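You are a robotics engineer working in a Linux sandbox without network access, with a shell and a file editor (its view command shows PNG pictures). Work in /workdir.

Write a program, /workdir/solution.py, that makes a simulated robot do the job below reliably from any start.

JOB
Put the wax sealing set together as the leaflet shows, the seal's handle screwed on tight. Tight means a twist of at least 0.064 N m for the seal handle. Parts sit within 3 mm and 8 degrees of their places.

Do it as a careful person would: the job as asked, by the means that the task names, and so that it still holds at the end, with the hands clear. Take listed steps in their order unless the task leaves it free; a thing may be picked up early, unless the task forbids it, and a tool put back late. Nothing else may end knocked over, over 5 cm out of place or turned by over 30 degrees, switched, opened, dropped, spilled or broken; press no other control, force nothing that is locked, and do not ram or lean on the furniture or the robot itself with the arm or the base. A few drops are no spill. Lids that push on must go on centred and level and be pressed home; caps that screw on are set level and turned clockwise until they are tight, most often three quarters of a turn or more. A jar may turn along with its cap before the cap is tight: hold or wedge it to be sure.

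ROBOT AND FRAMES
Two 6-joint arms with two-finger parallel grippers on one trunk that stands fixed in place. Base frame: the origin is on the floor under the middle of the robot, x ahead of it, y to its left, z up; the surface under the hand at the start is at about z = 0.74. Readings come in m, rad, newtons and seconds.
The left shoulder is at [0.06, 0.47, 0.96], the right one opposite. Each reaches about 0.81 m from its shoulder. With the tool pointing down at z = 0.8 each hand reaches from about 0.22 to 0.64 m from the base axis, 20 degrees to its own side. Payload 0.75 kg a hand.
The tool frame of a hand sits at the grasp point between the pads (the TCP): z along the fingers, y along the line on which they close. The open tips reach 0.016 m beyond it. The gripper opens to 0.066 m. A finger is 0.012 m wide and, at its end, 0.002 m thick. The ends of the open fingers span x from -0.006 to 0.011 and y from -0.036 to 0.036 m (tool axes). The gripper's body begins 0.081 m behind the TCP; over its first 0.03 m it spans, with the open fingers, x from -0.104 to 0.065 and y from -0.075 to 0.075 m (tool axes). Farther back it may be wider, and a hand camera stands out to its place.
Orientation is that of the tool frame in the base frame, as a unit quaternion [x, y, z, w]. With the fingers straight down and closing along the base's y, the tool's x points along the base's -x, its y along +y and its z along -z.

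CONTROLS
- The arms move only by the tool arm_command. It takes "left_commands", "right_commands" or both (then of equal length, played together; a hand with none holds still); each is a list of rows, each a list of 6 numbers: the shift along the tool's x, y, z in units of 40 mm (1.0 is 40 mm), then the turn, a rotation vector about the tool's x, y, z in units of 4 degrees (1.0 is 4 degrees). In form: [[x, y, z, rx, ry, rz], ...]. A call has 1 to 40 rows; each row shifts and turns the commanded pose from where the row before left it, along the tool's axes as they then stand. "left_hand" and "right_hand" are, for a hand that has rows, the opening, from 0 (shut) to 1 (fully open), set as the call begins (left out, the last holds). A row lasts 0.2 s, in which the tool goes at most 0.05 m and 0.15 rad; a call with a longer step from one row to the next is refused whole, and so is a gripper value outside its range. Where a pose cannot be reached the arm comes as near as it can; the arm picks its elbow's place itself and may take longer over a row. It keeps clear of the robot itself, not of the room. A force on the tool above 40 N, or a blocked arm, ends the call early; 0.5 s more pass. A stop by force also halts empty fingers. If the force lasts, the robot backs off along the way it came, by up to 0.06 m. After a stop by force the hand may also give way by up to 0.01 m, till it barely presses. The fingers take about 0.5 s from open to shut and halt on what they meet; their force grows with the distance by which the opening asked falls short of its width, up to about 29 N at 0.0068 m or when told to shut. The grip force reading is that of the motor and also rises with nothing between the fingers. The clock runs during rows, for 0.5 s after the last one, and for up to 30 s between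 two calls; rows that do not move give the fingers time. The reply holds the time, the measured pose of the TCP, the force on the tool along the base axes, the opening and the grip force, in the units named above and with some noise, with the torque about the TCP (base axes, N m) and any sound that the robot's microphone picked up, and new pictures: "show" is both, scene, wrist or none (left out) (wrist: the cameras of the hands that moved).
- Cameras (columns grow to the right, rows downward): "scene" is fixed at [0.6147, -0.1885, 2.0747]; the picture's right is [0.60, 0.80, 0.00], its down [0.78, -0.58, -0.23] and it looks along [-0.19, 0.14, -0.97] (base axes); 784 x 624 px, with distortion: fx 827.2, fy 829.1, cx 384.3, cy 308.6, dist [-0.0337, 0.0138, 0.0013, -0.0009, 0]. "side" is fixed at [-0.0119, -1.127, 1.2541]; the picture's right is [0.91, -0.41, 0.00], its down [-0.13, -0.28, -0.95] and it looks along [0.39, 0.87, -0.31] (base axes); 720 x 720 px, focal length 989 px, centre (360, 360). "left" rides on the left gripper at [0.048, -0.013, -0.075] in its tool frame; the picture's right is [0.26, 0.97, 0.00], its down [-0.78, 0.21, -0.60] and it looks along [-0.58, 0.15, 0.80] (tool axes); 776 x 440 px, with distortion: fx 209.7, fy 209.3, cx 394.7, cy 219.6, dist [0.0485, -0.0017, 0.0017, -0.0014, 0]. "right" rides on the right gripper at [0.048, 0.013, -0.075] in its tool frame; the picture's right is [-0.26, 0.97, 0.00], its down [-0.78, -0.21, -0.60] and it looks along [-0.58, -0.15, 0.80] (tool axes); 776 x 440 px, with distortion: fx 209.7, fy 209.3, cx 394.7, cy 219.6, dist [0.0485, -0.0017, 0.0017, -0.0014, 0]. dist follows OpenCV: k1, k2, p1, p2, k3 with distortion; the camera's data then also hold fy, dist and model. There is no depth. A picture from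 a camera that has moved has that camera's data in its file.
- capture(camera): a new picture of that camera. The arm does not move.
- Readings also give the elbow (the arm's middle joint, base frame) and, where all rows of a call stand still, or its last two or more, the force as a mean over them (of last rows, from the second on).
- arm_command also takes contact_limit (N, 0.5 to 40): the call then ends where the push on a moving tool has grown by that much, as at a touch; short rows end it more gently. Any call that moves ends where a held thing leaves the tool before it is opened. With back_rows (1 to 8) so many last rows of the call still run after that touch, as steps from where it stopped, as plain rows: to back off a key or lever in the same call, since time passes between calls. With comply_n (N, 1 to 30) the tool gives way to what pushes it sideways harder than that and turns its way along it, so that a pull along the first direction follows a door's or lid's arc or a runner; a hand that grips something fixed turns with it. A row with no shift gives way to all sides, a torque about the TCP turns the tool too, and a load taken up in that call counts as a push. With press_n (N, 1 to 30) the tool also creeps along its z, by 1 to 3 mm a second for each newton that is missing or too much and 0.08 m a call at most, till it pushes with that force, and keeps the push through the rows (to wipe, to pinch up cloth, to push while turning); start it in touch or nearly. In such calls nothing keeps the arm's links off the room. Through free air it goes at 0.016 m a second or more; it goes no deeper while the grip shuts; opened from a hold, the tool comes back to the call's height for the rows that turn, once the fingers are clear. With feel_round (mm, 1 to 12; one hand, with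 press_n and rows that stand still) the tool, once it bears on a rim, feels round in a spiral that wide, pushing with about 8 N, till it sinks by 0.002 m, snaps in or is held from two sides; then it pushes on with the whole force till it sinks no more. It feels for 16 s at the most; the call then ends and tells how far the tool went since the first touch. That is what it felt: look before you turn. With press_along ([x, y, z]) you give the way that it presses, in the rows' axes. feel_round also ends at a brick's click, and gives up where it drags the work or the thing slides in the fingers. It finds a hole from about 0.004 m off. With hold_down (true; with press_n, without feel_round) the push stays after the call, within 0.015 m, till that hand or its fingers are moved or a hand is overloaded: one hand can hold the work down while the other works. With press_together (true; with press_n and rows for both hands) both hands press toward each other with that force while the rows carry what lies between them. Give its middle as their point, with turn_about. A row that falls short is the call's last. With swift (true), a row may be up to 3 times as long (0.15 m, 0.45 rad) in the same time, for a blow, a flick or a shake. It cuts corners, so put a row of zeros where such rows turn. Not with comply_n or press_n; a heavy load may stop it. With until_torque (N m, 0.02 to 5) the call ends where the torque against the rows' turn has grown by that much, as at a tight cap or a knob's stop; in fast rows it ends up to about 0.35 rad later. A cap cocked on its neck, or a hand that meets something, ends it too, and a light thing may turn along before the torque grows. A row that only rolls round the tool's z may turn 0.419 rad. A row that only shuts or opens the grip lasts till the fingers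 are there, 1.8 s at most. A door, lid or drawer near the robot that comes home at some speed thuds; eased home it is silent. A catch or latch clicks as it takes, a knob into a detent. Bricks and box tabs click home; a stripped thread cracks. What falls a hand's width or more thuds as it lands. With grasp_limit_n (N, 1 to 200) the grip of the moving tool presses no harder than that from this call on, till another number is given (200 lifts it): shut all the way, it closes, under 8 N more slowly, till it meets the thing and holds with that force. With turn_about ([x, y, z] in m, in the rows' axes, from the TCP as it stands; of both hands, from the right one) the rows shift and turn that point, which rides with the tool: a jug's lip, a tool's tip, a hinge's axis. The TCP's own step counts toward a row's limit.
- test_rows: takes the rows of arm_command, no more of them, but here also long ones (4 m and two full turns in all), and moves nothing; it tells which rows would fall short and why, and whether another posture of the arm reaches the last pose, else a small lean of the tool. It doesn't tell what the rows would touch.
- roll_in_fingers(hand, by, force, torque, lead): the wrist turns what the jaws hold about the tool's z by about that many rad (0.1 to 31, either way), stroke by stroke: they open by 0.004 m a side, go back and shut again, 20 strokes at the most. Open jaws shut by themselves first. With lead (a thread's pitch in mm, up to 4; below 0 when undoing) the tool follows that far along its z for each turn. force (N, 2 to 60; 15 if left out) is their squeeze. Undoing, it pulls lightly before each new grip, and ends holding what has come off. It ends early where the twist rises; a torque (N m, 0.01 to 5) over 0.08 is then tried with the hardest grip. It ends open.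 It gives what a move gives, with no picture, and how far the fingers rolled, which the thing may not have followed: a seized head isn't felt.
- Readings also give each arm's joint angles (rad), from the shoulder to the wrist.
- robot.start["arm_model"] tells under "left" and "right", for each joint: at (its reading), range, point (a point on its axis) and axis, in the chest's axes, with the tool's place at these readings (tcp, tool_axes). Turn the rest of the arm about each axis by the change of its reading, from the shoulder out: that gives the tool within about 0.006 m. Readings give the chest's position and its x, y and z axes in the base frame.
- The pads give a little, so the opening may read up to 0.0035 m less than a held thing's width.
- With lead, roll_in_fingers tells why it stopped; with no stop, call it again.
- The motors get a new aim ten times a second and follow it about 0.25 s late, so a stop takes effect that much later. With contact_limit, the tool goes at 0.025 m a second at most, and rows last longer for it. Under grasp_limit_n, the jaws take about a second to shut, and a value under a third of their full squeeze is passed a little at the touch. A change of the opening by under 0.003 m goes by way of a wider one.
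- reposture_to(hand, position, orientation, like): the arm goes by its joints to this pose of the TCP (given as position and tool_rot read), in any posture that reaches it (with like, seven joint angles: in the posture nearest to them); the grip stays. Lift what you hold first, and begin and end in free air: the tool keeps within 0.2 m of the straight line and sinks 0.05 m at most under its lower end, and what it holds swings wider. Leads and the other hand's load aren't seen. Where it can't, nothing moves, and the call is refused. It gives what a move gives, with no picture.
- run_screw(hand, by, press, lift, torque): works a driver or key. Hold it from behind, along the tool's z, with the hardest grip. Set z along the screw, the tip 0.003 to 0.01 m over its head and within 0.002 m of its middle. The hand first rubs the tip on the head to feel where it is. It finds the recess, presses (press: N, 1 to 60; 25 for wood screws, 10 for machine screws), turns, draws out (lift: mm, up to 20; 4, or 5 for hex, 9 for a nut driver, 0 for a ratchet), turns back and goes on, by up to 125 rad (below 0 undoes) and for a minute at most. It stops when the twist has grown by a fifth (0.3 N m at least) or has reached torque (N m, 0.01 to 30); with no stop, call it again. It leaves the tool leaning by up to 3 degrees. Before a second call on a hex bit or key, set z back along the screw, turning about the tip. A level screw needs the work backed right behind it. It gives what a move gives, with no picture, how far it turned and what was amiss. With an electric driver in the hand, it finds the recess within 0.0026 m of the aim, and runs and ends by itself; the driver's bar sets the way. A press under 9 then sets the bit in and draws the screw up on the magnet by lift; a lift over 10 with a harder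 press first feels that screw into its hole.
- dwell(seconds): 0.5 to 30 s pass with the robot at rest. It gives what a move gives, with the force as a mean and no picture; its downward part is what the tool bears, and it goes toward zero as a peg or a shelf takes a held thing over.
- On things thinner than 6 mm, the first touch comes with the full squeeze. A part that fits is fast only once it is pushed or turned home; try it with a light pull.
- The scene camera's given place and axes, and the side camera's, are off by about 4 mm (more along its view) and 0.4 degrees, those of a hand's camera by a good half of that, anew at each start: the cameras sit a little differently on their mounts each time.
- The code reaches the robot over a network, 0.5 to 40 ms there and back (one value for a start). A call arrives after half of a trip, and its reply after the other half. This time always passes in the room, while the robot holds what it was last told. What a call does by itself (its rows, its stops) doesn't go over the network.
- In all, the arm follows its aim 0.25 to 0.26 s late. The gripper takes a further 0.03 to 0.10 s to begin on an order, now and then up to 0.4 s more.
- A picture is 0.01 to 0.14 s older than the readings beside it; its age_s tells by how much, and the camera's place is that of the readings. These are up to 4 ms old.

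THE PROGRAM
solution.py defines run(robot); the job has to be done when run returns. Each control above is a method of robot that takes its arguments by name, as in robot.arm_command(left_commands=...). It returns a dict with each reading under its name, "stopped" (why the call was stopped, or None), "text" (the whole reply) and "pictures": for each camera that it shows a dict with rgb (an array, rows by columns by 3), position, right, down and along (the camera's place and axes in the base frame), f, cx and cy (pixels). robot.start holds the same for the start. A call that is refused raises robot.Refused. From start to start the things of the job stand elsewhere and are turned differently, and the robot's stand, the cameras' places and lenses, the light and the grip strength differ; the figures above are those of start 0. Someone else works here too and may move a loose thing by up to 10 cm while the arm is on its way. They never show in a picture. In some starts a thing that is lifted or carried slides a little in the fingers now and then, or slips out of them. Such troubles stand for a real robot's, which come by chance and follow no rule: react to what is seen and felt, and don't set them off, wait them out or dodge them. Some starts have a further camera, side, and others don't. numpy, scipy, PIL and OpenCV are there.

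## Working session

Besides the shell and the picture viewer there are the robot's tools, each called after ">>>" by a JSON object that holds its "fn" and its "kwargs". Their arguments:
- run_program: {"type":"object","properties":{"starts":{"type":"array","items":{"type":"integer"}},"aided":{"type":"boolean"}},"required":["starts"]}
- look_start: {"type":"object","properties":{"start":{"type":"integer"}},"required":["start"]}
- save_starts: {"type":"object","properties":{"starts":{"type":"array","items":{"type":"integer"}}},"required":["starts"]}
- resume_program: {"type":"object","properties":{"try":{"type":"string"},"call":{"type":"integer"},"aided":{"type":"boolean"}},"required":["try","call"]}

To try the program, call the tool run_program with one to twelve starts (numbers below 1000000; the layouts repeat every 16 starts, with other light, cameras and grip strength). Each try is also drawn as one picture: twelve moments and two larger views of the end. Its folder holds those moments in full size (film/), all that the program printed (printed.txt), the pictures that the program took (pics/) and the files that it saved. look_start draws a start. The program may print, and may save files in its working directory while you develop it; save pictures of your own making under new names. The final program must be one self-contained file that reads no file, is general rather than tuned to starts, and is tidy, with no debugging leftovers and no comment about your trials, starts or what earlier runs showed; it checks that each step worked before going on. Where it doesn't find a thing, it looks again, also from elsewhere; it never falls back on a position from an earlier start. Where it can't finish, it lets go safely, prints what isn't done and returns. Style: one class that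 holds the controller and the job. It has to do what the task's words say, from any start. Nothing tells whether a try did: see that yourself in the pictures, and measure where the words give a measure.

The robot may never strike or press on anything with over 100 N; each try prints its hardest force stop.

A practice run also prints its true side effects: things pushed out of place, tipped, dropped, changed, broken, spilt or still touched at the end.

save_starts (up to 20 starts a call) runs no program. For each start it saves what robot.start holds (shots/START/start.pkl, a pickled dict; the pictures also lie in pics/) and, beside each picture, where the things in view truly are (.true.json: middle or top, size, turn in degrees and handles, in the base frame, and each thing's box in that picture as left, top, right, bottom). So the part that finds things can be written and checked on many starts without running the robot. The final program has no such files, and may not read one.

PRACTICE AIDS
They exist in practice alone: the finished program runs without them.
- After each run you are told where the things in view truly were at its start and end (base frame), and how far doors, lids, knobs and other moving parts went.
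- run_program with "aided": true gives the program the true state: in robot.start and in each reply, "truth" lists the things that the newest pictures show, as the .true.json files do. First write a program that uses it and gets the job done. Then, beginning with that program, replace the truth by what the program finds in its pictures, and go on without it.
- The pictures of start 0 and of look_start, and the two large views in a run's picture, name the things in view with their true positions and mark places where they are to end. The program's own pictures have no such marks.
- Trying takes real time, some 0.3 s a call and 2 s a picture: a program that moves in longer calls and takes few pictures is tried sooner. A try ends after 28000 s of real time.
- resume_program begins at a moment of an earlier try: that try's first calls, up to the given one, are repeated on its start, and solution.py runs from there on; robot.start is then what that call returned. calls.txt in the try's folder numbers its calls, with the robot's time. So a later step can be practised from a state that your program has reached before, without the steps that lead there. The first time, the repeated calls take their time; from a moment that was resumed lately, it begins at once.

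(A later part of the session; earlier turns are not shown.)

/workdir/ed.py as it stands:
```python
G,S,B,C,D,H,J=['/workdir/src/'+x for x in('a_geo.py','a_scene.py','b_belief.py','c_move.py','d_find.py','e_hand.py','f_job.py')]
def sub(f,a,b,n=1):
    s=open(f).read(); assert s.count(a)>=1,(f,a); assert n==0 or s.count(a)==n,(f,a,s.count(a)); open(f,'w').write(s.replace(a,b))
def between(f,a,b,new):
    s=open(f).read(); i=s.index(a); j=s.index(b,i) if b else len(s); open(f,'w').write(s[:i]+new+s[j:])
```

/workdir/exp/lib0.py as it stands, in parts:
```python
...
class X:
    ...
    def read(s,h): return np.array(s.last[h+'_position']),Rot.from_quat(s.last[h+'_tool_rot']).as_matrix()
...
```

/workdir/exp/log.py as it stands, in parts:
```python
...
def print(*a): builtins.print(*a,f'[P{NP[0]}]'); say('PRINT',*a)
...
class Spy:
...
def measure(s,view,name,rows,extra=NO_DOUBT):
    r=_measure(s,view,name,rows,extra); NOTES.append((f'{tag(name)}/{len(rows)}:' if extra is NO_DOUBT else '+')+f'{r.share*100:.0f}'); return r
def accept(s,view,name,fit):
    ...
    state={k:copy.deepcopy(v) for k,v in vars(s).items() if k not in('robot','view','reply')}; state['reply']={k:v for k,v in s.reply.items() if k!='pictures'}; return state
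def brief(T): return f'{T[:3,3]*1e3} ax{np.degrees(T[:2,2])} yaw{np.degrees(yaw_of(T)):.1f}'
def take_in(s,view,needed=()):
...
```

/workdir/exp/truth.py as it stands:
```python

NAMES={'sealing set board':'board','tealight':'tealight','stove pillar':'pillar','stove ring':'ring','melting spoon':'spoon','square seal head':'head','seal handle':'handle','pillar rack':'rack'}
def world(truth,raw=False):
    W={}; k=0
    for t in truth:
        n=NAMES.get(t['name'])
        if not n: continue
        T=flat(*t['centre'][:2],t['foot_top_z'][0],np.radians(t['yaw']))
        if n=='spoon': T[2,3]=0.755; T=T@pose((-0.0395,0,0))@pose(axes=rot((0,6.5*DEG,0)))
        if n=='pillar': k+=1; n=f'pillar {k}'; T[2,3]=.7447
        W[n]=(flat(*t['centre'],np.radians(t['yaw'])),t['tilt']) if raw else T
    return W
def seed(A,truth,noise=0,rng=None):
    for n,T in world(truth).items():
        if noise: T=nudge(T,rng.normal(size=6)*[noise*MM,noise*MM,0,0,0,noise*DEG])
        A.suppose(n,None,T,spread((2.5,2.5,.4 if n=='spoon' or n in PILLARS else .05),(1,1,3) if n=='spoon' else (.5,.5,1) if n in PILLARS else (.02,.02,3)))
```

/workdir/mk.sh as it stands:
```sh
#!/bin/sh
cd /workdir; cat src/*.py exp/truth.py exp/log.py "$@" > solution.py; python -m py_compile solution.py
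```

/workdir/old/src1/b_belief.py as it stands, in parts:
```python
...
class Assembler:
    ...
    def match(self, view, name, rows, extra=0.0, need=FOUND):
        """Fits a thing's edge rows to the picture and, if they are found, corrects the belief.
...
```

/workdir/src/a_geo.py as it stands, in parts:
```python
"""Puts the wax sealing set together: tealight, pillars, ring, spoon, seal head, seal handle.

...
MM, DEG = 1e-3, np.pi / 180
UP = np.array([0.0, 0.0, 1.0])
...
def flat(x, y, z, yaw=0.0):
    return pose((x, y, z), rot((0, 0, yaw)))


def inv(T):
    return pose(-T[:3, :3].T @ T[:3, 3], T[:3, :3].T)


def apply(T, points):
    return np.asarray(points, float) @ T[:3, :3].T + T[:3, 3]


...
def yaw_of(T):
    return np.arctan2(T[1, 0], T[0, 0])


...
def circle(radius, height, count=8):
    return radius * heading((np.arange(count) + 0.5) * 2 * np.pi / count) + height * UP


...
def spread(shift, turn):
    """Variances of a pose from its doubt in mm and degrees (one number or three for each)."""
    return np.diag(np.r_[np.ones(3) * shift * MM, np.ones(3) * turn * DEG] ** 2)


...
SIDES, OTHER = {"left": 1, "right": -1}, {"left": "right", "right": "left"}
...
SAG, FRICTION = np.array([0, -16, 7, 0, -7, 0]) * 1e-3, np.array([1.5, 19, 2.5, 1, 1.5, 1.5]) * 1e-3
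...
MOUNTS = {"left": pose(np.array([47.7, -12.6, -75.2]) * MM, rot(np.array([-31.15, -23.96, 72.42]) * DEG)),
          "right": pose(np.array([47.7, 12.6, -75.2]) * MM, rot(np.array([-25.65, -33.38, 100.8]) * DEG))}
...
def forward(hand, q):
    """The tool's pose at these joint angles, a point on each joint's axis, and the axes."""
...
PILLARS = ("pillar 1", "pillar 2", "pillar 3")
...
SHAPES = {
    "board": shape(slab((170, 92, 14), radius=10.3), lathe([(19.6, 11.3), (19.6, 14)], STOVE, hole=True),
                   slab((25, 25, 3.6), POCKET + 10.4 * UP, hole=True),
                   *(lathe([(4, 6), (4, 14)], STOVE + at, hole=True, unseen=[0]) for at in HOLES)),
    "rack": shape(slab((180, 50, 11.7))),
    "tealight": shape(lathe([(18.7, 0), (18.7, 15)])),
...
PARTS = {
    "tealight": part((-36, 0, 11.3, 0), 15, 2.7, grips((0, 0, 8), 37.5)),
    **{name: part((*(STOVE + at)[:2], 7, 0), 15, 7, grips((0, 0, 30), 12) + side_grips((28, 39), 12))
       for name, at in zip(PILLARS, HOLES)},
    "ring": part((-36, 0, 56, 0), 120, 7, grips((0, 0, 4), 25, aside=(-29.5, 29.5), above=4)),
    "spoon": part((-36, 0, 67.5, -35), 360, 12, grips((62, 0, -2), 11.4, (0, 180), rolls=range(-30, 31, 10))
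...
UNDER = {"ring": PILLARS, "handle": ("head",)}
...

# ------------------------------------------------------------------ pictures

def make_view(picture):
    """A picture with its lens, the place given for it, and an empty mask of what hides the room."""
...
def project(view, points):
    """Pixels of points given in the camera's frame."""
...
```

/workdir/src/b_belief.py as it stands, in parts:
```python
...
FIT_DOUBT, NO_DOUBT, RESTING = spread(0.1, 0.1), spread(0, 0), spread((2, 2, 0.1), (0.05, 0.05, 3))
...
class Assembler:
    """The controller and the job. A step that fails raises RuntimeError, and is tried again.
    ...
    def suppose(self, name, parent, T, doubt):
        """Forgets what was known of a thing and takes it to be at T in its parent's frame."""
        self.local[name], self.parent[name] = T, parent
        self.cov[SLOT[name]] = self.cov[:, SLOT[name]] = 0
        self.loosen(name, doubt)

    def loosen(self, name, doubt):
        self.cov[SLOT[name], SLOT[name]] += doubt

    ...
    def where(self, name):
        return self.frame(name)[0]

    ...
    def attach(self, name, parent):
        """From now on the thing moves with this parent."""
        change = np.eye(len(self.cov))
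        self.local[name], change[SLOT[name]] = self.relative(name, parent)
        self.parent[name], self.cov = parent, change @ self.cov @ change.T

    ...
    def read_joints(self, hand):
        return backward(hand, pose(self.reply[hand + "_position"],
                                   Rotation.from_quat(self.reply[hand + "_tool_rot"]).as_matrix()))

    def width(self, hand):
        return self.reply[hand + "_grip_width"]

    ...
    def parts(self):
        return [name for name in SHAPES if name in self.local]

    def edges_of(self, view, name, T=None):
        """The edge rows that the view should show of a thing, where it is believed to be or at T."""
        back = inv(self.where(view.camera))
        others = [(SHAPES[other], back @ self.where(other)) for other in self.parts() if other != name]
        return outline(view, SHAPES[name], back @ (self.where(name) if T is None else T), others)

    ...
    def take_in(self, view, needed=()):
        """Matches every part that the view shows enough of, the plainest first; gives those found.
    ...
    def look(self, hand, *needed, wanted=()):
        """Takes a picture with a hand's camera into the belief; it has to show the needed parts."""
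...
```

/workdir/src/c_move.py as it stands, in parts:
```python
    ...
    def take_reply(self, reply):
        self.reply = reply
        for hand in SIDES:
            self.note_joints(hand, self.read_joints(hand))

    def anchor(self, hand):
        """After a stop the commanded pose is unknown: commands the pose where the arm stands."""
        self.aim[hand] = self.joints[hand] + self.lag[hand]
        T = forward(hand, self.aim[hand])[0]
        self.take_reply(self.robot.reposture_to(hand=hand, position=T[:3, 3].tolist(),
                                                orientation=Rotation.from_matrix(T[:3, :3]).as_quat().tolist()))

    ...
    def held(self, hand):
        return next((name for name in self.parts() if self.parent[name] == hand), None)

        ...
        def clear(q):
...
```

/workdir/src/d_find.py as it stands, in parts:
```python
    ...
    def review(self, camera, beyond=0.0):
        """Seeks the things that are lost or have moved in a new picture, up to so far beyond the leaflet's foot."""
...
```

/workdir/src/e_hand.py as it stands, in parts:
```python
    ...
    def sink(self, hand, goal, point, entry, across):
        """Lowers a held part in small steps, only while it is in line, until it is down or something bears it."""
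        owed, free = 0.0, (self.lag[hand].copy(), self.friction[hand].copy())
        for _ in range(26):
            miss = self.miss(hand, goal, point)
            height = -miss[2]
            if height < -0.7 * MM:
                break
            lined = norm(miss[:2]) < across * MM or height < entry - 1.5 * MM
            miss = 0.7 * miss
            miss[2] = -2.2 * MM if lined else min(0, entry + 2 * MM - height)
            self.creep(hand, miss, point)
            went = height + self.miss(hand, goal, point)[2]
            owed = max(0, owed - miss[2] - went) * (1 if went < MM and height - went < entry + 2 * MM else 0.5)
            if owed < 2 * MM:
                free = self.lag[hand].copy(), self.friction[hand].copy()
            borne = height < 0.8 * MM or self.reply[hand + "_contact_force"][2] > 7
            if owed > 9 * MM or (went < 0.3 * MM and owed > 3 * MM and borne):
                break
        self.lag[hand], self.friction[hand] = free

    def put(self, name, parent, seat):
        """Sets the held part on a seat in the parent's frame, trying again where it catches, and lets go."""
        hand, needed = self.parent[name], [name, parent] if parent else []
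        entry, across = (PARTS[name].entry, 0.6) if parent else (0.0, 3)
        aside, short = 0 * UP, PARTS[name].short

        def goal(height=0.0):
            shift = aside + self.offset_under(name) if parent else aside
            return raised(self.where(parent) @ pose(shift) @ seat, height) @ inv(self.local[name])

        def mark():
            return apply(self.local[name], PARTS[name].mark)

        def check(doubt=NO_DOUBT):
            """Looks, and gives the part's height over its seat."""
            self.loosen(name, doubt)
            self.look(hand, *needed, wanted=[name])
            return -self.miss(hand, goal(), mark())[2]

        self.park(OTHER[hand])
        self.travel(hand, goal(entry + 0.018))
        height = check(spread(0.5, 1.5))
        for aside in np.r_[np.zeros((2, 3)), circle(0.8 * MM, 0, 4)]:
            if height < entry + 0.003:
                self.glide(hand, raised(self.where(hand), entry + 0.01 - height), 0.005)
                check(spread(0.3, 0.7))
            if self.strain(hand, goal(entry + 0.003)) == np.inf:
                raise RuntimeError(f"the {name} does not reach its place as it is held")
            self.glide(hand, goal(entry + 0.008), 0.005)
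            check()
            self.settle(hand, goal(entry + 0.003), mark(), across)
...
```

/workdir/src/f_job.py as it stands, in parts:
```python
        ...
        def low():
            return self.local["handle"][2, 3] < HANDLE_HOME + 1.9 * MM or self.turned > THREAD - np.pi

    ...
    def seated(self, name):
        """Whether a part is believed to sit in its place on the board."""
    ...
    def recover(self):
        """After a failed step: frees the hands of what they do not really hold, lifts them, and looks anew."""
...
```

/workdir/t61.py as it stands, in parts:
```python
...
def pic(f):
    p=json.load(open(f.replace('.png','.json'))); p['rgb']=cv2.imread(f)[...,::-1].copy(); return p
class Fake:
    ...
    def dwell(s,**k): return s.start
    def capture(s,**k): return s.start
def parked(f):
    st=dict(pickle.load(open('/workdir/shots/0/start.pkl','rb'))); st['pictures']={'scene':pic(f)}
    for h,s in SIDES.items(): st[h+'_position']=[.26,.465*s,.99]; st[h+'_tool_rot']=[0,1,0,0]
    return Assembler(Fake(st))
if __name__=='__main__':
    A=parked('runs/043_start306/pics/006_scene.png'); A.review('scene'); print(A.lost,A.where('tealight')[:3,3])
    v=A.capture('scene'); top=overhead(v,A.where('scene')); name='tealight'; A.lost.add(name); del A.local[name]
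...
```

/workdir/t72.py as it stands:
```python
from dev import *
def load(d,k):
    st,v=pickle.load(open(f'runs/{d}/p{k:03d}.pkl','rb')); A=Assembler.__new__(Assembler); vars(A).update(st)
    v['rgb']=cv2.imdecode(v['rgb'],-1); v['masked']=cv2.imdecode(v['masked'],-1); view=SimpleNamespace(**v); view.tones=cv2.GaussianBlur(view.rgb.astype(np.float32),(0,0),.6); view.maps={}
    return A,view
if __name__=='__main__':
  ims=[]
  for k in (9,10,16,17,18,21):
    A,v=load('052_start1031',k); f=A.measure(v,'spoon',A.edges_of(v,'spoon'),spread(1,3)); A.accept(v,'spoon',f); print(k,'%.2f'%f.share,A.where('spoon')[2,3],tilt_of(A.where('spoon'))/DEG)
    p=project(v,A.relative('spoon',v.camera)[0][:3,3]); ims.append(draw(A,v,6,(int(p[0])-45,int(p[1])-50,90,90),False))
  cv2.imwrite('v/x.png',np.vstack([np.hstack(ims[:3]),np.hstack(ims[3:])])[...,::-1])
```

View /workdir/v334.png

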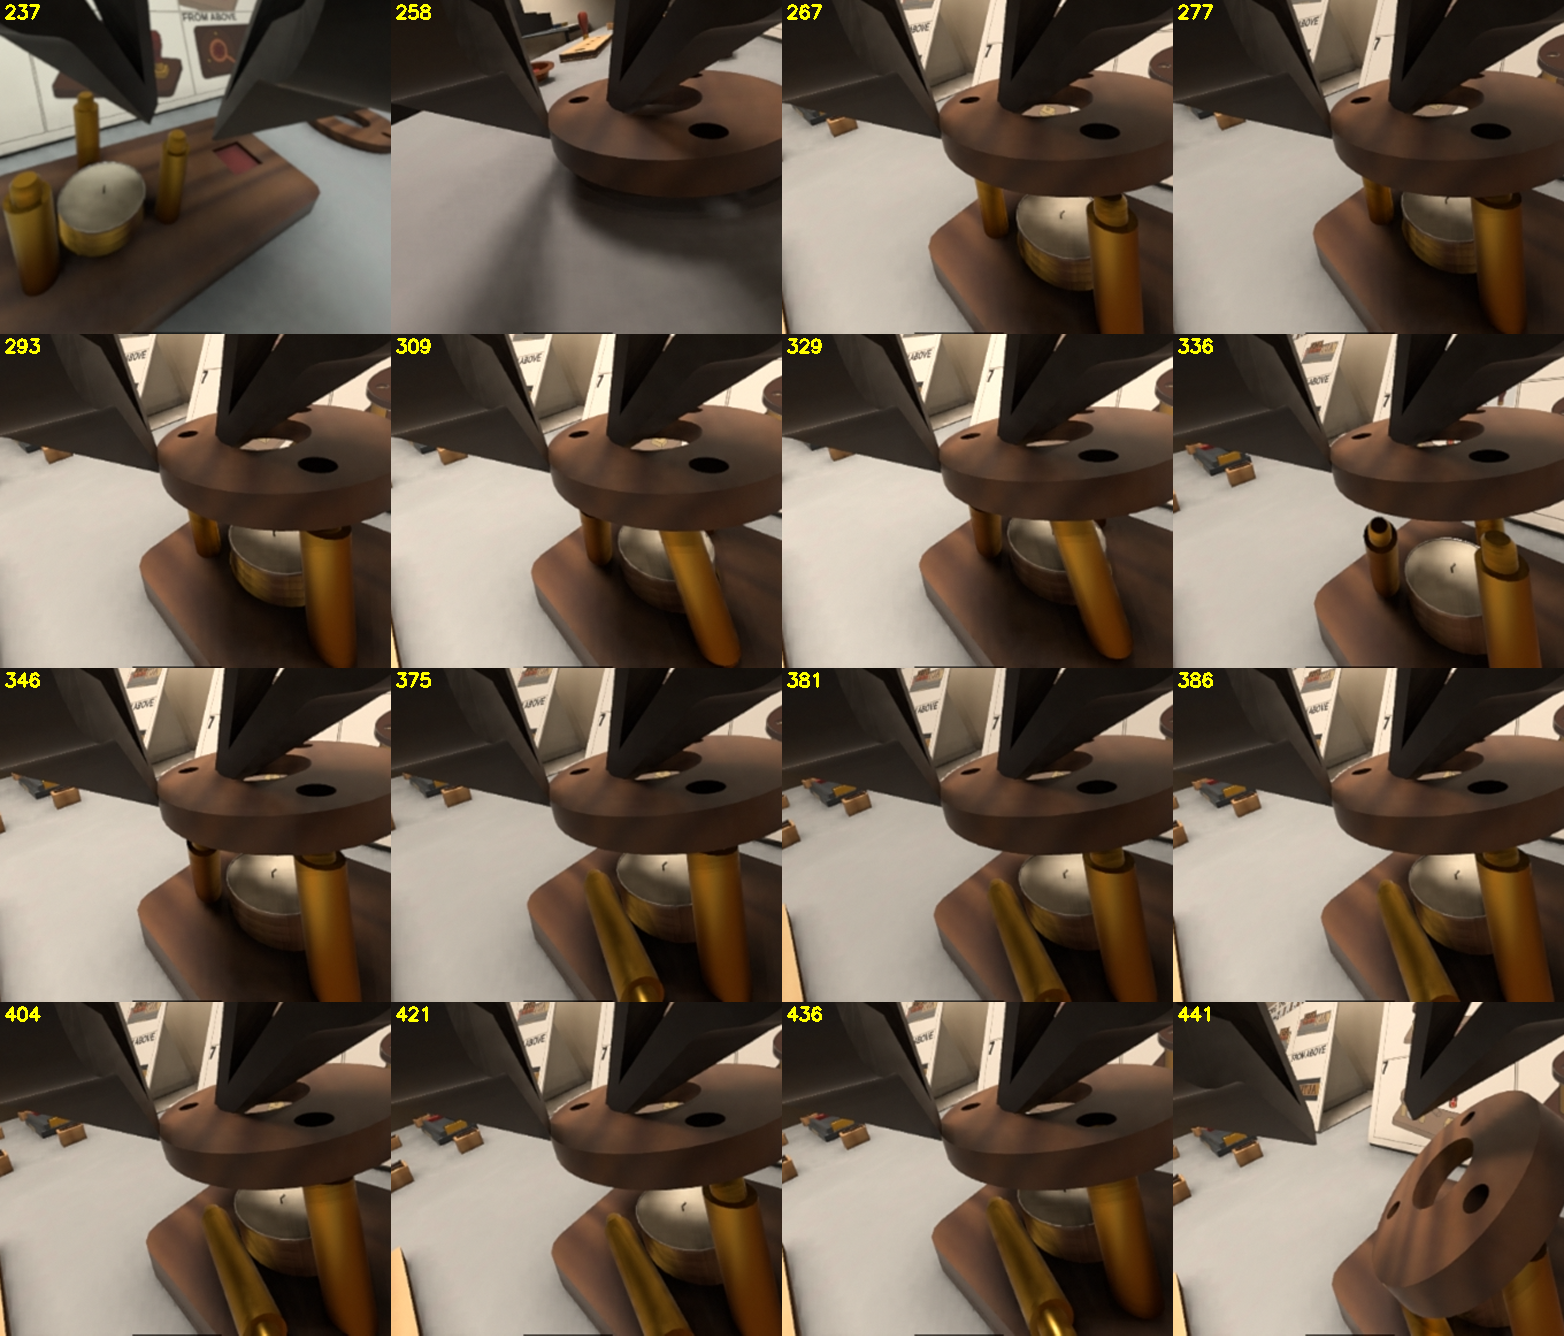

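```bash
cd /workdir; export OMP_NUM_THREADS=1 OPENBLAS_NUM_THREADS=1; cat dev.py; sed -n 300,385p src/a_geo.py; cat > t70.py <<'E'
from t61 import *
np.set_printoptions(precision=1,suppress=True,linewidth=200)
R='runs/059_start334/pics/'
A=parked(R+'006_scene.png'); A.review('scene'); st=A.robot.start
def brief(T): return f'{T[:3,3]*1e3} ax{np.degrees(T[:2,2])} yaw{np.degrees(yaw_of(T)):.1f}'
NOTES=[]; _m=Assembler.measure
def m(s,view,name,rows,extra=NO_DOUBT):
    r=_m(s,view,name,rows,extra); NOTES.append((f'{name}/{len(rows)}:' if extra is NO_DOUBT else '+')+f'{r.share*100:.0f}'); return r
Assembler.measure=m
ims=[]
def show(n,hand,w,needed,draw=False):
    p=pic(R+f'{n:03d}_{hand}.png'); st['pictures']={hand:p}; st[hand+'_grip_width']=w
    T=make_view(p).given@inv(MOUNTS[hand]); st[hand+'_position']=T[:3,3]; st[hand+'_tool_rot']=Rotation.from_matrix(T[:3,:3]).as_quat()
    if A.held(hand): A.loosen('ring',spread(.3,.7))
    v=A.capture(hand); A.take_in(v,set(needed)); print(n,' '.join(NOTES),A.doubted); NOTES.clear()
    if A.held(hand):
        U=inv(A.where('board'))@A.where('ring'); print('   ring',brief(U),'q',np.degrees(A.joints[hand]))
        print('   tops',*[(apply(A.local[o],SHAPES[o].high*UP)-PARTS[o].seats[0,:3,3])[:2]*1e3 for o in PILLARS])
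    if draw:
        k=3; im=cv2.resize(v.rgb,None,fx=k,fy=k,interpolation=cv2.INTER_CUBIC); back=inv(A.where(v.camera))
        for nm in A.parts():
            for q in project(v,apply(back@A.where(nm),A.edges_of(v,nm)[::2,0])): cv2.circle(im,tuple(np.int32(((q+.5)*k-.5)*16)),20,(0,255,255),-1,cv2.LINE_AA,4)
        ims.append(im[::-1,::-1,::-1][170*k:440*k,310*k:620*k])
show(23,'right',.066,[]); show(27,'right',.066,[])
for n in ('tealight',*PILLARS): A.suppose(n,'board',flat(*PARTS[n].seats[0,:3,3],0),spread((.4,.4,.15),.7))
A.loosen('board',spread((1,1,0),(0,0,1)))
A.loosen('ring',spread((0.5, 0.5, 0), (0, 0, 1)))
show(247,'right',.066,['ring']); show(250,'right',.044,['ring']); show(253,'right',.044,[])
A.attach('ring','right'); A.loosen('ring',spread(2,2.5))
show(258,'right',.024,['ring'])
for n in (264,267,277,293,296,299,309,329,332,336,346,375,378,381):
    show(n,'right',.024,['ring','board'],n in(267,293,299,336))
print(brief(PARTS['ring'].seats[0]))
cv2.imwrite('v334b.png',cv2.resize(np.vstack([np.hstack(ims[:2]),np.hstack(ims[2:])]),None,fx=.8,fy=.8,interpolation=cv2.INTER_AREA))
E
python3 t70.py
```

```text
import glob,pickle,json,time,sys
exec(''.join(open(f).read() for f in sorted(glob.glob('/workdir/src/*.py'))))
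from tools import *
np.set_printoptions(precision=2,suppress=True,linewidth=170)
exec(open('/workdir/exp/truth.py').read())
def draw(A,view,k=2,box=None,mask=True):
    im=cv2.resize(view.rgb,None,fx=k,fy=k,interpolation=cv2.INTER_CUBIC); back=inv(A.where(view.camera))
    if mask:
        m=cv2.resize(view.masked,None,fx=k,fy=k,interpolation=cv2.INTER_NEAREST); im[(cv2.dilate(m,np.ones((3,3)))-m)>0]=(80,80,255)
    for n in A.parts():
        rows=A.edges_of(view,n)
        for p in project(view,apply(back@A.where(n),rows[:,0])): cv2.circle(im,tuple(np.int32(((p+.5)*k-.5)*16)),10,(0,255,255),-1,cv2.LINE_AA,4)
    if box is not None: im=im[int(box[1]*k):int((box[1]+box[3])*k),int(box[0]*k):int((box[0]+box[2])*k)]
    return im if view.camera=='scene' else im[::-1,::-1]
PILLARS = ("pillar 1", "pillar 2", "pillar 3")
RODS, TUMBLERS = (*PILLARS, "handle"), ("head", "spoon")
SHAPES = {
    "board": shape(slab((170, 92, 14), radius=10.3), lathe([(19.6, 11.3), (19.6, 14)], STOVE, hole=True),
                   slab((25, 25, 3.6), POCKET + 10.4 * UP, hole=True),
                   *(lathe([(4, 6), (4, 14)], STOVE + at, hole=True, unseen=[0]) for at in HOLES)),
    "rack": shape(slab((180, 50, 11.7))),
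    "tealight": shape(lathe([(18.7, 0), (18.7, 15)])),
    **dict.fromkeys(PILLARS, shape(lathe([(2.9, 0), (3.9, 1.8), (3.9, 7)], unseen=[2]), lathe([(6, 7), (6, 49)]),
                                   lathe([(3.9, 49), (3.9, 54.2), (2.9, 56)], unseen=[0]))),
    "ring": shape(lathe([(42, 0), (42, 9.7)]), lathe([(17, 0), (17, 9.7)], hole=True),
                  *(lathe([(4.4, 0), (4.4, 9.7)], at, hole=True) for at in HOLES)),
    "spoon": shape(lathe([(20.9, -1.8), (20.9, 0)]), lathe([(7, -14), (12.5, -10), (16, -1.8)], unseen=[2]),
                   lathe([(14.8, -1), (14.8, 0)], hole=True, unseen=[0]), slab((24.5, 5.7, 1.8), (32.9, 0, -1.8)),
                   lathe([(3.5, 0), (5.7, 7), (5.7, 55.3)], (44.9, 0, 1), rot((0, 89 * DEG, 0)))),
    "head": shape(slab((23.8, 23.8, 12)), lathe([(2, 12), (2, 20.6)], unseen=[0])),
    "handle": shape(lathe([(7, 0), (7, 13.3), (6.3, 23.5), (11.6, 41.2), (11.85, 56.7), (8.9, 63.8)], bands=[1])),
}


def grips(pinch, width, azimuths=range(0, 360, 15), aside=(0,), rolls=(0,), above=0.0, cost=0.0, steepest=70):
    """Ways to take a part (mm, degrees), each as the tool's pose on it, the part's width there and a cost.

    pinch: where the fingertips take it; azimuths, aside, rolls: how the hand may face, stand off and roll
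    about the part's x axis; above: how far over the tips the fingers bear on it; steepest: the most it leans.
    """
    ways = []
    leans = np.arange(0, steepest + 1, 5) * DEG
    for off, azimuth, lean, roll in product(aside, np.array(azimuths) * DEG, leans, rolls):
        tip = pinch + rot((0, 0, azimuth)) @ (above * np.tan(lean), off, 2 * np.sin(2 * lean))
        ways.append((pose(axes=rot((roll * DEG, 0, 0))) @ pointing(tip * MM, azimuth, lean), width * MM, cost))
    return ways


def side_grips(heights, width, rolls=(-15, 0, 15)):
    """Ways to take a part that lies with its x axis down: at these heights, at any slant, the hand either way round."""
    return [(flat(0, 0, height * MM, roll * DEG) @ pointing((2.5 * MM, 0, 0), 0, slant * DEG) @ pose(TIP)
             @ flat(0, 0, 0, turn) @ pose(-TIP), width * MM, 1.0)
            for height, roll, slant, turn in product(heights, rolls, range(20, 161, 5), (0, np.pi))]


def labellings(name, T):
    """The turns that leave a part at T as it is and suit its grips: a fallen rod gets its x axis down."""
    if name not in RODS or tilt_of(T) < 45 * DEG:
        return [pose()]
    roll = flat(0, 0, 0, np.arctan2(-T[2, 1], -T[2, 0]))
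    return [roll, roll @ pose(56 * MM * UP, rot((np.pi, 0, 0)))][:1 + (name in PILLARS)]


def part(seat, turns, entry, ways, mark=0.0, short=0.0):
    """How a part is handled (mm, degrees).

    seat: its place on the board; turns: by how much it may be turned there; entry: how far over its seat
    it first meets the work; ways: its grips; mark: the point on its x axis by which it is steered; short: how
    far over its seat the lowering aims, so as not to press on the work.
    """
    seats = [flat(*np.array(seat[:3], float) * MM, (seat[3] + turn) * DEG) for turn in range(0, 360, turns)]
    grasps, widths, costs = map(np.array, zip(*ways))
    return SimpleNamespace(seats=np.array(seats), turns=turns * DEG, entry=entry * MM, short=short * MM,
                           mark=np.array([mark * MM, 0, 0]), grasps=grasps, widths=widths, costs=costs)


PARTS = {
    "tealight": part((-36, 0, 11.3, 0), 15, 2.7, grips((0, 0, 8), 37.5)),
    **{name: part((*(STOVE + at)[:2], 7, 0), 15, 7, grips((0, 0, 30), 12) + side_grips((28, 39), 12))
       for name, at in zip(PILLARS, HOLES)},
    "ring": part((-36, 0, 56, 0), 120, 7, grips((0, 0, 4), 25, aside=(-29.5, 29.5), above=4)),
    "spoon": part((-36, 0, 67.5, -35), 360, 12, grips((62, 0, -2), 11.4, (0, 180), rolls=range(-30, 31, 10))
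                  + grips((62, 0, -3.8), 11.4, [180], rolls=range(150, 211, 10), steepest=55), 30, 1.5),
    "head": part((54, 0, 10.4, 0), 90, 3.6, grips((0, 0, 7.5), 24, (0, 90, 180, 270)) + side_grips([9], 24, [0])
                 + grips((0, 0, 14.5), STUD / MM, cost=0.8, steepest=40)),
    "handle": part((54, 0, 27.3, 0), 15, 3.7, grips((0, 0, 43), 23.5) + side_grips([47], 23.5)),
}
# How the spoon leans if it tips off the ring (seen from its seat), and when stood on its rim to right itself.
TIPPED_SPOON = pose(np.array([43, 0, 16]) * MM, rot((0, 53 * DEG, 0)))
REARED_SPOON = [pose(20 * MM * UP, rot((0, -pitch * DEG, 0))) for pitch in (60, 68)]
# What a part fits onto, and what hides a part.
UNDER = {"ring": PILLARS, "handle": ("head",)}
COVER = {**dict.fromkeys(("tealight", *PILLARS), "ring"), "head": "handle"}
RING_HOLES = np.concatenate([piece.rims[len(piece.rims) // 2:] for piece in SHAPES["ring"].pieces[2:]])
# Where the handle is gripped to turn it, the middle of the pads, and the handle's height when screwed home.
KNOB, PAD, HANDLE_HOME = np.array([0, 0, 52]) * MM, np.array([0, 0, 8]) * MM, 23.4 * MM
# How far the handle turns freely on the stud before it meets the head (rad).
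THREAD = 3.95 * 2 * np.pi


23 right/80:100 board/375:99 rack/74:100 pillar 2/50:92 pillar 3/46:98 pillar 1/55:89 set()
27 board/266:97 rack/238:100 pillar 2/81:94 pillar 1/81:95 pillar 3/76:91 tealight/50:120 set()
247 ring/592:95 spoon/208:85 rack/109:94 board/72:89 head/38:82 pillar 3/33:79 handle/27:93 set()
250 ring/532:93 spoon/149:89 rack/107:93 board/38:97 handle/25:80 set()
253 ring/449:94 spoon/161:76 rack/105:87 board/38:92 handle/25:88 set()
258 ring/424:95 rack/81:94 spoon/47:96 handle/26:92 set()
   ring [211.4  -5.1   9.6] ax[-0.5  0.9] yaw-179.8 q [  12.5   56.3   64.2   42.4   75.5 -117.7]
   tops [0. 0.] [0. 0.] [-0.   0.3]
264 ring/385:91 pillar 3/114:86 board/109:97 rack/73:97 handle/69:86 pillar 2/54:94 tealight/54:104 set()
   ring [-37.5   0.6  83.6] ax[ 0.2 -0. ] yaw120.1 q [ 43.2  57.7  45.9  18.3  36.8 -20.5]
   tops [0. 0.] [0.4 0.2] [0.3 0.3]
267 ring/386:91 pillar 3/132:88 board/114:99 rack/95:99 pillar 2/72:83 handle/63:90 tealight/43:108 set()
   ring [-37.5  -0.3  72.2] ax[0.3 0.1] yaw120.4 q [ 43.2  58.4  46.6  19.2  35.4 -21.5]
   tops [0. 0.] [0.5 0.3] [0.3 0.3]
277 ring/383:90 board/231:100 rack/113:98 pillar 3/111:81 tealight/67:118 handle/59:88 pillar 2/58:84 set()
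   ring [-36.5   0.7  64.7] ax[-0.2  0.1] yaw120.4 q [ 43.2  59.3  46.2  18.9  35.2 -21.6]
   tops [0. 0.] [0.5 0.3] [0.3 0.3]
293 ring/386:90 board/229:100 rack/113:97 pillar 3/107:79 tealight/65:113 handle/58:91 pillar 2/56:91 set()
   ring [-37.3   1.2  62.9] ax[-0.  -0.1] yaw120.6 q [ 43.1  59.7  46.   19.5  34.9 -22.3]
   tops [0. 0.] [0.5 0.2] [0.3 0.2]
296 ring/383:91 board/121:50 board/121:49 +96 pillar 3/112:83 rack/107:99 handle/73:89 pillar 2/56:91 tealight/32:102 set()
   ring [-32.7   0.3  65.2] ax[-0.3  1.5] yaw120.4 q [ 43.1  59.1  46.2  19.9  36.7 -22.6]
   tops [0. 0.] [0.5 0.1] [0.1 0.2]
299 ring/386:89 +90 pillar 3/132:22 board/112:96 rack/93:99 pillar 2/78:79 handle/62:97 tealight/40:66 {'pillar 3'}
   ring [-34.9   2.6  72.6] ax[-0.2 -0.2] yaw120.0 q [ 43.4  58.4  46.6  18.2  35.4 -21.4]
   tops [0. 0.] [ 0.5 -0. ] [0.1 0.1]
309 ring/386:92 board/232:95 pillar 3/114:13 rack/90:100 pillar 2/64:91 handle/62:84 tealight/36:56 {'pillar 3'}
   ring [-36.    0.3  67.3] ax[ 0.2 -0.5] yaw119.9 q [ 43.7  58.3  48.3  18.8  33.4 -22. ]
   tops [0. 0.] [ 0.6 -0.1] [0.1 0.1]
329 ring/386:96 board/238:97 rack/109:99 pillar 3/118:20 tealight/68:74 handle/60:83 pillar 2/61:87 {'pillar 3'}
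   ring [-36.4   1.   62.3] ax[-3.7  1.7] yaw119.7 q [ 43.6  59.3  47.1  18.9  33.8 -22.1]
   tops [0. 0.] [ 0.6 -0.1] [0.1 0.1]
332 ring/377:95 board/241:97 pillar 3/125:76 rack/102:99 tealight/67:84 pillar 2/63:75 handle/61:84 set()
   ring [-35.4  -0.   63.8] ax[-4.2  2.1] yaw119.3 q [ 43.6  59.2  46.9  18.5  34.5 -21.6]
   tops [0. 0.] [ 0.6 -0.1] [0.1 0.1]
336 ring/378:95 board/225:96 pillar 3/120:78 pillar 2/103:52 rack/77:99 handle/71:83 tealight/52:96 set()
   ring [-37.1   2.8  75.5] ax[ 0.5 -0.6] yaw120.1 q [ 43.   55.9  53.7  26.9  26.8 -30.5]
   tops [0. 0.] [ 0.5 -0.2] [0.1 0.1]
346 ring/381:93 board/223:97 pillar 3/111:70 rack/102:99 tealight/71:62 pillar 2/71:79 handle/68:76 set()
   ring [-35.7   1.6  64.6] ax[-0.4  0.1] yaw120.0 q [ 43.   57.   53.2  26.4  27.3 -29.9]
   tops [0. 0.] [ 0.6 -0.2] [0.1 0. ]
375 ring/381:95 board/227:98 rack/110:98 pillar 3/105:64 tealight/65:100 handle/64:80 pillar 2/63:25 {'pillar 2'}
   ring [-35.3   1.8  61.9] ax[-1.9 -2.3] yaw119.7 q [ 43.   57.2  53.5  27.1  26.6 -30.7]
   tops [0. 0.] [ 0.6 -0.2] [0.1 0. ]
378 ring/366:92 board/225:98 pillar 3/130:84 tealight/97:98 rack/88:98 pillar 2/79:23 handle/67:82 {'pillar 2'}
   ring [-34.3   2.   70.5] ax[-2.1 -1.9] yaw119.2 q [ 42.9  56.4  53.1  26.   28.1 -28.9]
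   tops [0. 0.] [ 0.5 -0.2] [0.1 0. ]
381 ring/365:92 board/223:99 pillar 3/121:88 rack/85:99 handle/74:86 tealight/73:99 pillar 2/71:18 {'pillar 2'}
   ring [-35.3  -0.5  67.7] ax[-0.4  0.4] yaw120.0 q [ 42.1  56.7  53.   32.   29.3 -33.4]
   tops [0. 0.] [ 0.5 -0.2] [0.1 0. ]
[-36.   0.  56.] ax[0. 0.] yaw0.0
```

View /workdir/v334b.png

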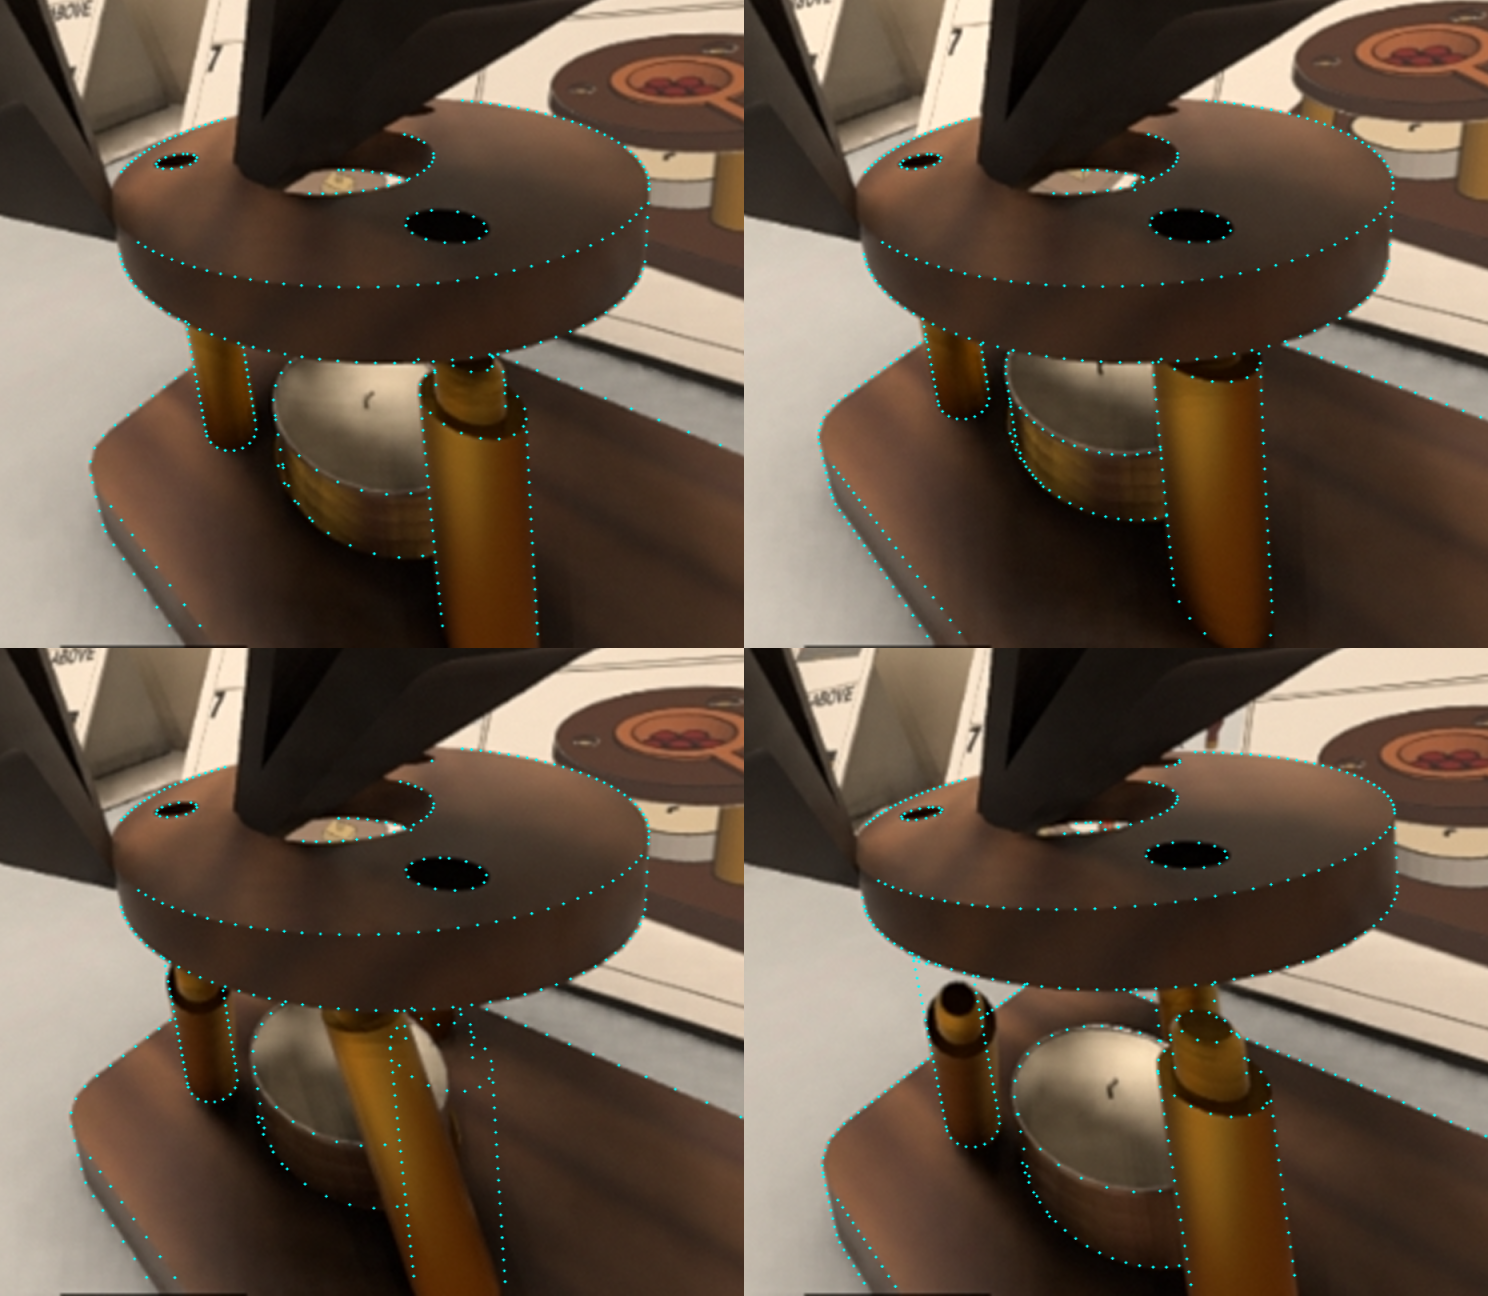

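```bash
cd /workdir; grep -n "def creep" -A6 exp/log.py | cut -c1-260; L=runs/056_start314/log.txt; awk '/>put ring/{f=1} f{print} /^>fit spoon/{exit}' $L | cut -c1-200 | head -40; ls runs/0[3-5]*/log.txt | wc -l; ls runs/0[3-5]*/log.pkl | wc -l; grep -h "^doubted" runs/0[3-5]*/log.txt | sort | uniq -c | sort -rn | head
```

```text
66:def creep(s,hand,miss,point,*a,**k):
67-    p=apply(s.where(hand),point); r=_creep(s,hand,miss,point,*a,**k); R=s.reply
68-    say('c',miss[:3]*1e3,'went',(apply(s.where(hand),point)-p)*1e3,'F',np.array(R[hand+'_contact_force'])); return r
69-def follow(s,hand,path,still=0,push=0.,**k):
70-    _follow(s,hand,path,still,push,**k)
71-    if push:
72-        R=s.reply; T=forward(hand,s.joints[hand])[0]
 >put ring board [-36.   0.  56.]/0/0  #299 t378/269
  >travel right [473.9 -14.9 842.6]/-113/165  #299 t378/269
  P50 #304 rin/385:86+87 boa/194:95 rac/134:99 pil1/64:70 tea/22:108
    held ring [  5.7 -28.9  20.6] ax[-14.7   0.2] yaw149.1 on board [-34.3  -0.6  82.6] ax[ 0. -0.] yaw-0.0 w 0.0245
  P51 #307 rin/384:95 rac/203:99 boa/203:93 pil1/96:70
    held ring [  5.7 -28.9  20.6] ax[-14.8   0.2] yaw149.1 on board [-33.9  -0.9  71.3] ax[ 0. -0.] yaw0.1 w 0.0245
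  >settle right [473.8 -15.1 827.6]/-112/165 [  5.7 -28.9  20.6] 0.6  #307 t388/277
   c [-0.4 -1.5 -3.7] went [-0.1 -1.7 -4.6] F [3.3 2.6 3.3]
   c [-0.3 -0.3 -0.5] went [-0.  -0.3 -0.5] F [0.1 0.  3.1]
  P52 #311 rin/385:95 rac/210:99 boa/209:90 pil1/76:80
    held ring [  5.7 -28.9  20.6] ax[-14.7   0.2] yaw149.1 on board [-36.1  -1.1  65.9] ax[ 0.3 -0.1] yaw-0.1 w 0.0245
  >sink right [474.  -15.2 817.6]/-112/165 [  5.7 -28.9  20.6] 0.007 0.6  #311 t391/279
   c [-0.6 -0.  -0.9] went [-0.7 -0.8 -0.5] F [-2.7 -3.   2.7]
   c [-0.1  0.5 -0.4] went [ 0.2 -0.2 -0.2] F [-1.5 -1.5  2.3]
   c [-0.3  0.7 -0.2] went [-0.3  0.2 -1.9] F [-4.  -3.6  2.3]
   c [-0.   0.5  0. ] went [-0.  -0.  -0.1] F [-4.2 -3.9  1.8]
   c [-0.   0.5  0. ] went [-0.  -0.  -0.2] F [-3.7 -3.8  2.5]
   c [-0.   0.5  0. ] went [-1.6  1.1 -1.7] F [-6.7 -6.5  2.1]
   c [ 1.1 -0.2 -2.2] went [ 0.1 -0.4 -1.3] F [-7.8 -6.6  2.5]
   c [ 1.   0.  -2.2] went [ 1.2 -0.8 -3.6] F [-10.7 -10.6   2.1]
   c [ 0.2  0.6 -2.2] went [2.5 2.4 0.7] F [0.8 0.6 4.1]
   c [-1.5 -1.1 -2.2] went [-0.4  0.8 -0.5] F [3.6 3.6 5.8]
   c [-1.3 -1.7 -2.2] went [-0.6 -0.1 -0.6] F [6.6 5.8 9.4]
   c [-0.9 -1.6 -2.2] went [-1.2 -0.6 -0.8] F [ 8.1  9.9 10.2]
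  P53 #325 rin/379:95 rac/216:99 boa/208:91 pil1/71:70
    held ring [  5.5 -29.2  19.7] ax[-15.8   1.6] yaw148.7 on board [-34.3  -1.2  56.5] ax[1.4 0.7] yaw0.3 w 0.0245
  P54 #330 rin/478:87+86 boa/224:99 rac/186:98 pil1/58:53
     ring on board [-36.1   0.   56.2] ax[ 0.3 -0.1] yaw-0.7 
>fit spoon  #330 t406/292
104
79
     68 doubted ['handle', 'head', 'pillar 1', 'pillar 2', 'pillar 3', 'ring', 'spoon', 'tealight']
      2 doubted ['ring']
      2 doubted ['pillar 3']
      2 doubted ['head']
      1 doubted ['spoon']
      1 doubted ['pillar 2']
      1 doubted ['pillar 1', 'pillar 2']
      1 doubted ['handle']
      1 doubted ['handle', 'spoon']
```

```bash
cd /workdir; cat > t71.py <<'E'
import glob,re,collections,numpy as np
att=collections.defaultdict(list); low=[]; runs=collections.defaultdict(list); jumps=[]
for f in sorted(glob.glob('runs/0[2-5]*/log.txt')):
    if int(f[5:8])<28: continue
    L=open(f).read().split('\n')
    for i,l in enumerate(L):
        m=re.match(r' >put (\w+)( \d)? board',l)
        if not m: continue
        j=i+1
        while j<len(L) and L[j].startswith('  '): j+=1
        B=L[i+1:j]; n=m.group(1); att[n].append(sum('>settle' in b for b in B))
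        k=0; zero=0; best=0
        for q,b in enumerate(B):
            if '>settle' in b: k+=1
            if '>sink' in b:
                z=0;bz=0
                for c in B[q+1:]:
                    mm=re.match(r'\s+c \[(.*?)\] went \[(.*?)\] F \[(.*?)\]',c)
                    if not mm: break
                    a=np.array(mm.group(1).split(),float); z=z+1 if a[2]==0 else 0; bz=max(bz,z)
                runs[n,k==att[n][-1]].append(bz)
            if b.strip().startswith('P') and n in('ring','handle'):
                for t,r,s in re.findall(r'(pil\d|hea)/(\d+):(\d+)',b):
                    if int(r)>50 and int(s)<42 and (t=='hea')==(n=='handle'): low.append((f[5:-8],n,k,att[n][-1],b.split()[0],t,r,s))
for n,a in att.items(): print(n,sorted(collections.Counter(a).items()))
for n,a in sorted(runs.items()): print(n,sorted(collections.Counter(a).items()))
for l in low: print(l)
E
python3 t71.py
```

```text
tealight [(1, 84), (4, 1)]
pillar [(0, 4), (1, 250), (2, 5)]
ring [(0, 2), (1, 84), (2, 2)]
spoon [(0, 5), (1, 88)]
head [(0, 5), (1, 101), (2, 4), (6, 3)]
handle [(1, 82), (2, 1), (5, 1), (6, 1)]
('handle', False) [(3, 2), (4, 2), (5, 1), (6, 1), (7, 1), (8, 2), (12, 1)]
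('handle', True) [(0, 9), (1, 15), (2, 20), (3, 14), (4, 10), (5, 6), (6, 3), (7, 2), (8, 1), (9, 3), (10, 1), (11, 1)]
('head', False) [(0, 3), (2, 4), (3, 3), (4, 1), (6, 3), (8, 2), (9, 1), (14, 1), (18, 1)]
('head', True) [(0, 22), (1, 16), (2, 19), (3, 21), (4, 11), (5, 9), (6, 4), (7, 2), (8, 1), (11, 1), (12, 1)]
('pillar', False) [(1, 2), (6, 1), (8, 1), (10, 1)]
('pillar', True) [(0, 31), (1, 54), (2, 45), (3, 43), (4, 25), (5, 15), (6, 16), (7, 11), (8, 5), (9, 3), (10, 3), (11, 2), (12, 2)]
('ring', False) [(4, 1), (8, 1)]
('ring', True) [(0, 18), (1, 17), (2, 19), (3, 14), (4, 9), (5, 5), (6, 4), (7, 2)]
('spoon', True) [(0, 29), (1, 33), (2, 9), (3, 9), (4, 2), (5, 3), (6, 3), (8, 2), (9, 1)]
('tealight', False) [(0, 1), (6, 1), (15, 1)]
('tealight', True) [(0, 13), (1, 23), (2, 23), (3, 10), (4, 9), (5, 1), (6, 3), (7, 2), (13, 1)]
('028_start93', 'handle', 1, 1, 'P112', 'hea', '51', '31')
('029_start80', 'handle', 2, 6, 'P80', 'hea', '61', '39')
('029_start80', 'handle', 6, 6, 'P93', 'hea', '51', '35')
('030_start109', 'handle', 1, 1, 'P127', 'hea', '53', '40')
('030_start87', 'ring', 1, 1, 'P50', 'pil3', '82', '27')
('031_start111', 'handle', 0, 1, 'P127', 'hea', '78', '23')
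('031_start111', 'handle', 0, 1, 'P128', 'hea', '69', '33')
('031_start111', 'handle', 1, 1, 'P129', 'hea', '59', '37')
('031_start111', 'handle', 1, 1, 'P130', 'hea', '51', '25')
('031_start125', 'ring', 0, 1, 'P64', 'pil3', '101', '20')
('031_start125', 'ring', 0, 1, 'P65', 'pil3', '96', '19')
('032_start132', 'ring', 1, 1, 'P49', 'pil3', '85', '38')
('032_start135', 'ring', 1, 1, 'P50', 'pil3', '103', '29')
('032_start135', 'ring', 1, 1, 'P51', 'pil3', '86', '38')
```

```bash
cd /workdir; export OMP_NUM_THREADS=1 OPENBLAS_NUM_THREADS=1; python3 - <<'E'
from ed import *
sub(H,"""            if owed < 2 * MM:
                free =""","""            if owed < 2 * MM and (went > MM or height - went > entry + MM):
                free =""")
sub(H,"""        aside, short = 0 * UP, PARTS[name].short
""","""        retries, aside, short = 0, 0 * UP, PARTS[name].short
""")
sub(H,'''            """Looks, and gives the part's height over its seat."""
            self.loosen(name, doubt)
            self.look(hand, *needed, wanted=[name])
''','''            """Looks, and gives the part's height over its seat. Once it has caught, what it fits onto has to show."""
            self.loosen(name, doubt)
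            self.look(hand, *needed, wanted=[name])
            if retries and (upset := self.doubted.intersection(UNDER.get(name, ()))):
                self.fumbles += 1
                raise RuntimeError("knocked out of place: " + ", ".join(sorted(upset)))
''')
sub(H,"for aside in np.r_[np.zeros((2, 3)), circle(0.8 * MM, 0, 4)]:","for retries, aside in enumerate(np.r_[np.zeros((2, 3)), circle(0.8 * MM, 0, 4)]):")
s=open('t70.py').read()
s=s[:s.index('for n in (264')]+'''
import base64,zlib,copy
for n in ('tealight',*PILLARS): A.left_at[n]=A.where(n)[:3,3]
A.aligned={'right'}
for n in (264,267,277,293,296,299,309,329,332,336,346,375,378):
    show(n,'right',.024,['ring','board'])
    if n in (299,378):
        state={k:v for k,v in vars(A).items() if k not in('robot','reply')}
        open(f'exp/r{n}.py','w').write("""
import base64,zlib
STATE=pickle.loads(zlib.decompress(base64.b64decode(%r)))
def init(s,robot):
    vars(s).update(STATE); s.robot=Spy(robot); s.reply=s.robot.dwell(seconds=0.5)
    s.joints={h:s.read_joints(h) for h in SIDES}; s.lag={h:SAG.copy() for h in SIDES}
    s.take_reply(s.robot.arm_command(right_commands=[(np.r_[UP@forward('right',s.joints['right'])[0][:3,:3]*.3,0,0,0]).tolist()]*5))
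    for h in SIDES: s.anchor(h)
    s.fumbles=1; s.recover(); s.aligned=set(SIDES)
Assembler.__init__=init
_adv=Assembler.advance; FIRST=[1]
def adv(s):
    if s.seated('ring'): print('ring seated'); raise SystemExit()
    if FIRST and not s.held('right'): FIRST.clear(); s.aligned.discard('left')
    _adv(s)
Assembler.advance=adv; CAP=1000
""" % base64.b64encode(zlib.compress(pickle.dumps(state))))
'''
open('t72.py','w').write(s)
E
python3 t72.py | tail -3; ./mk.sh exp/r299.py
```

```text
378 ring/366:92 board/225:98 pillar 3/130:84 tealight/97:98 rack/88:98 pillar 2/79:23 handle/67:82 {'pillar 2'}
   ring [-34.3   2.   70.5] ax[-2.1 -1.9] yaw119.2 q [ 42.9  56.4  53.1  26.   28.1 -28.9]
   tops [0. 0.] [ 0.5 -0.2] [0.1 0. ]
```

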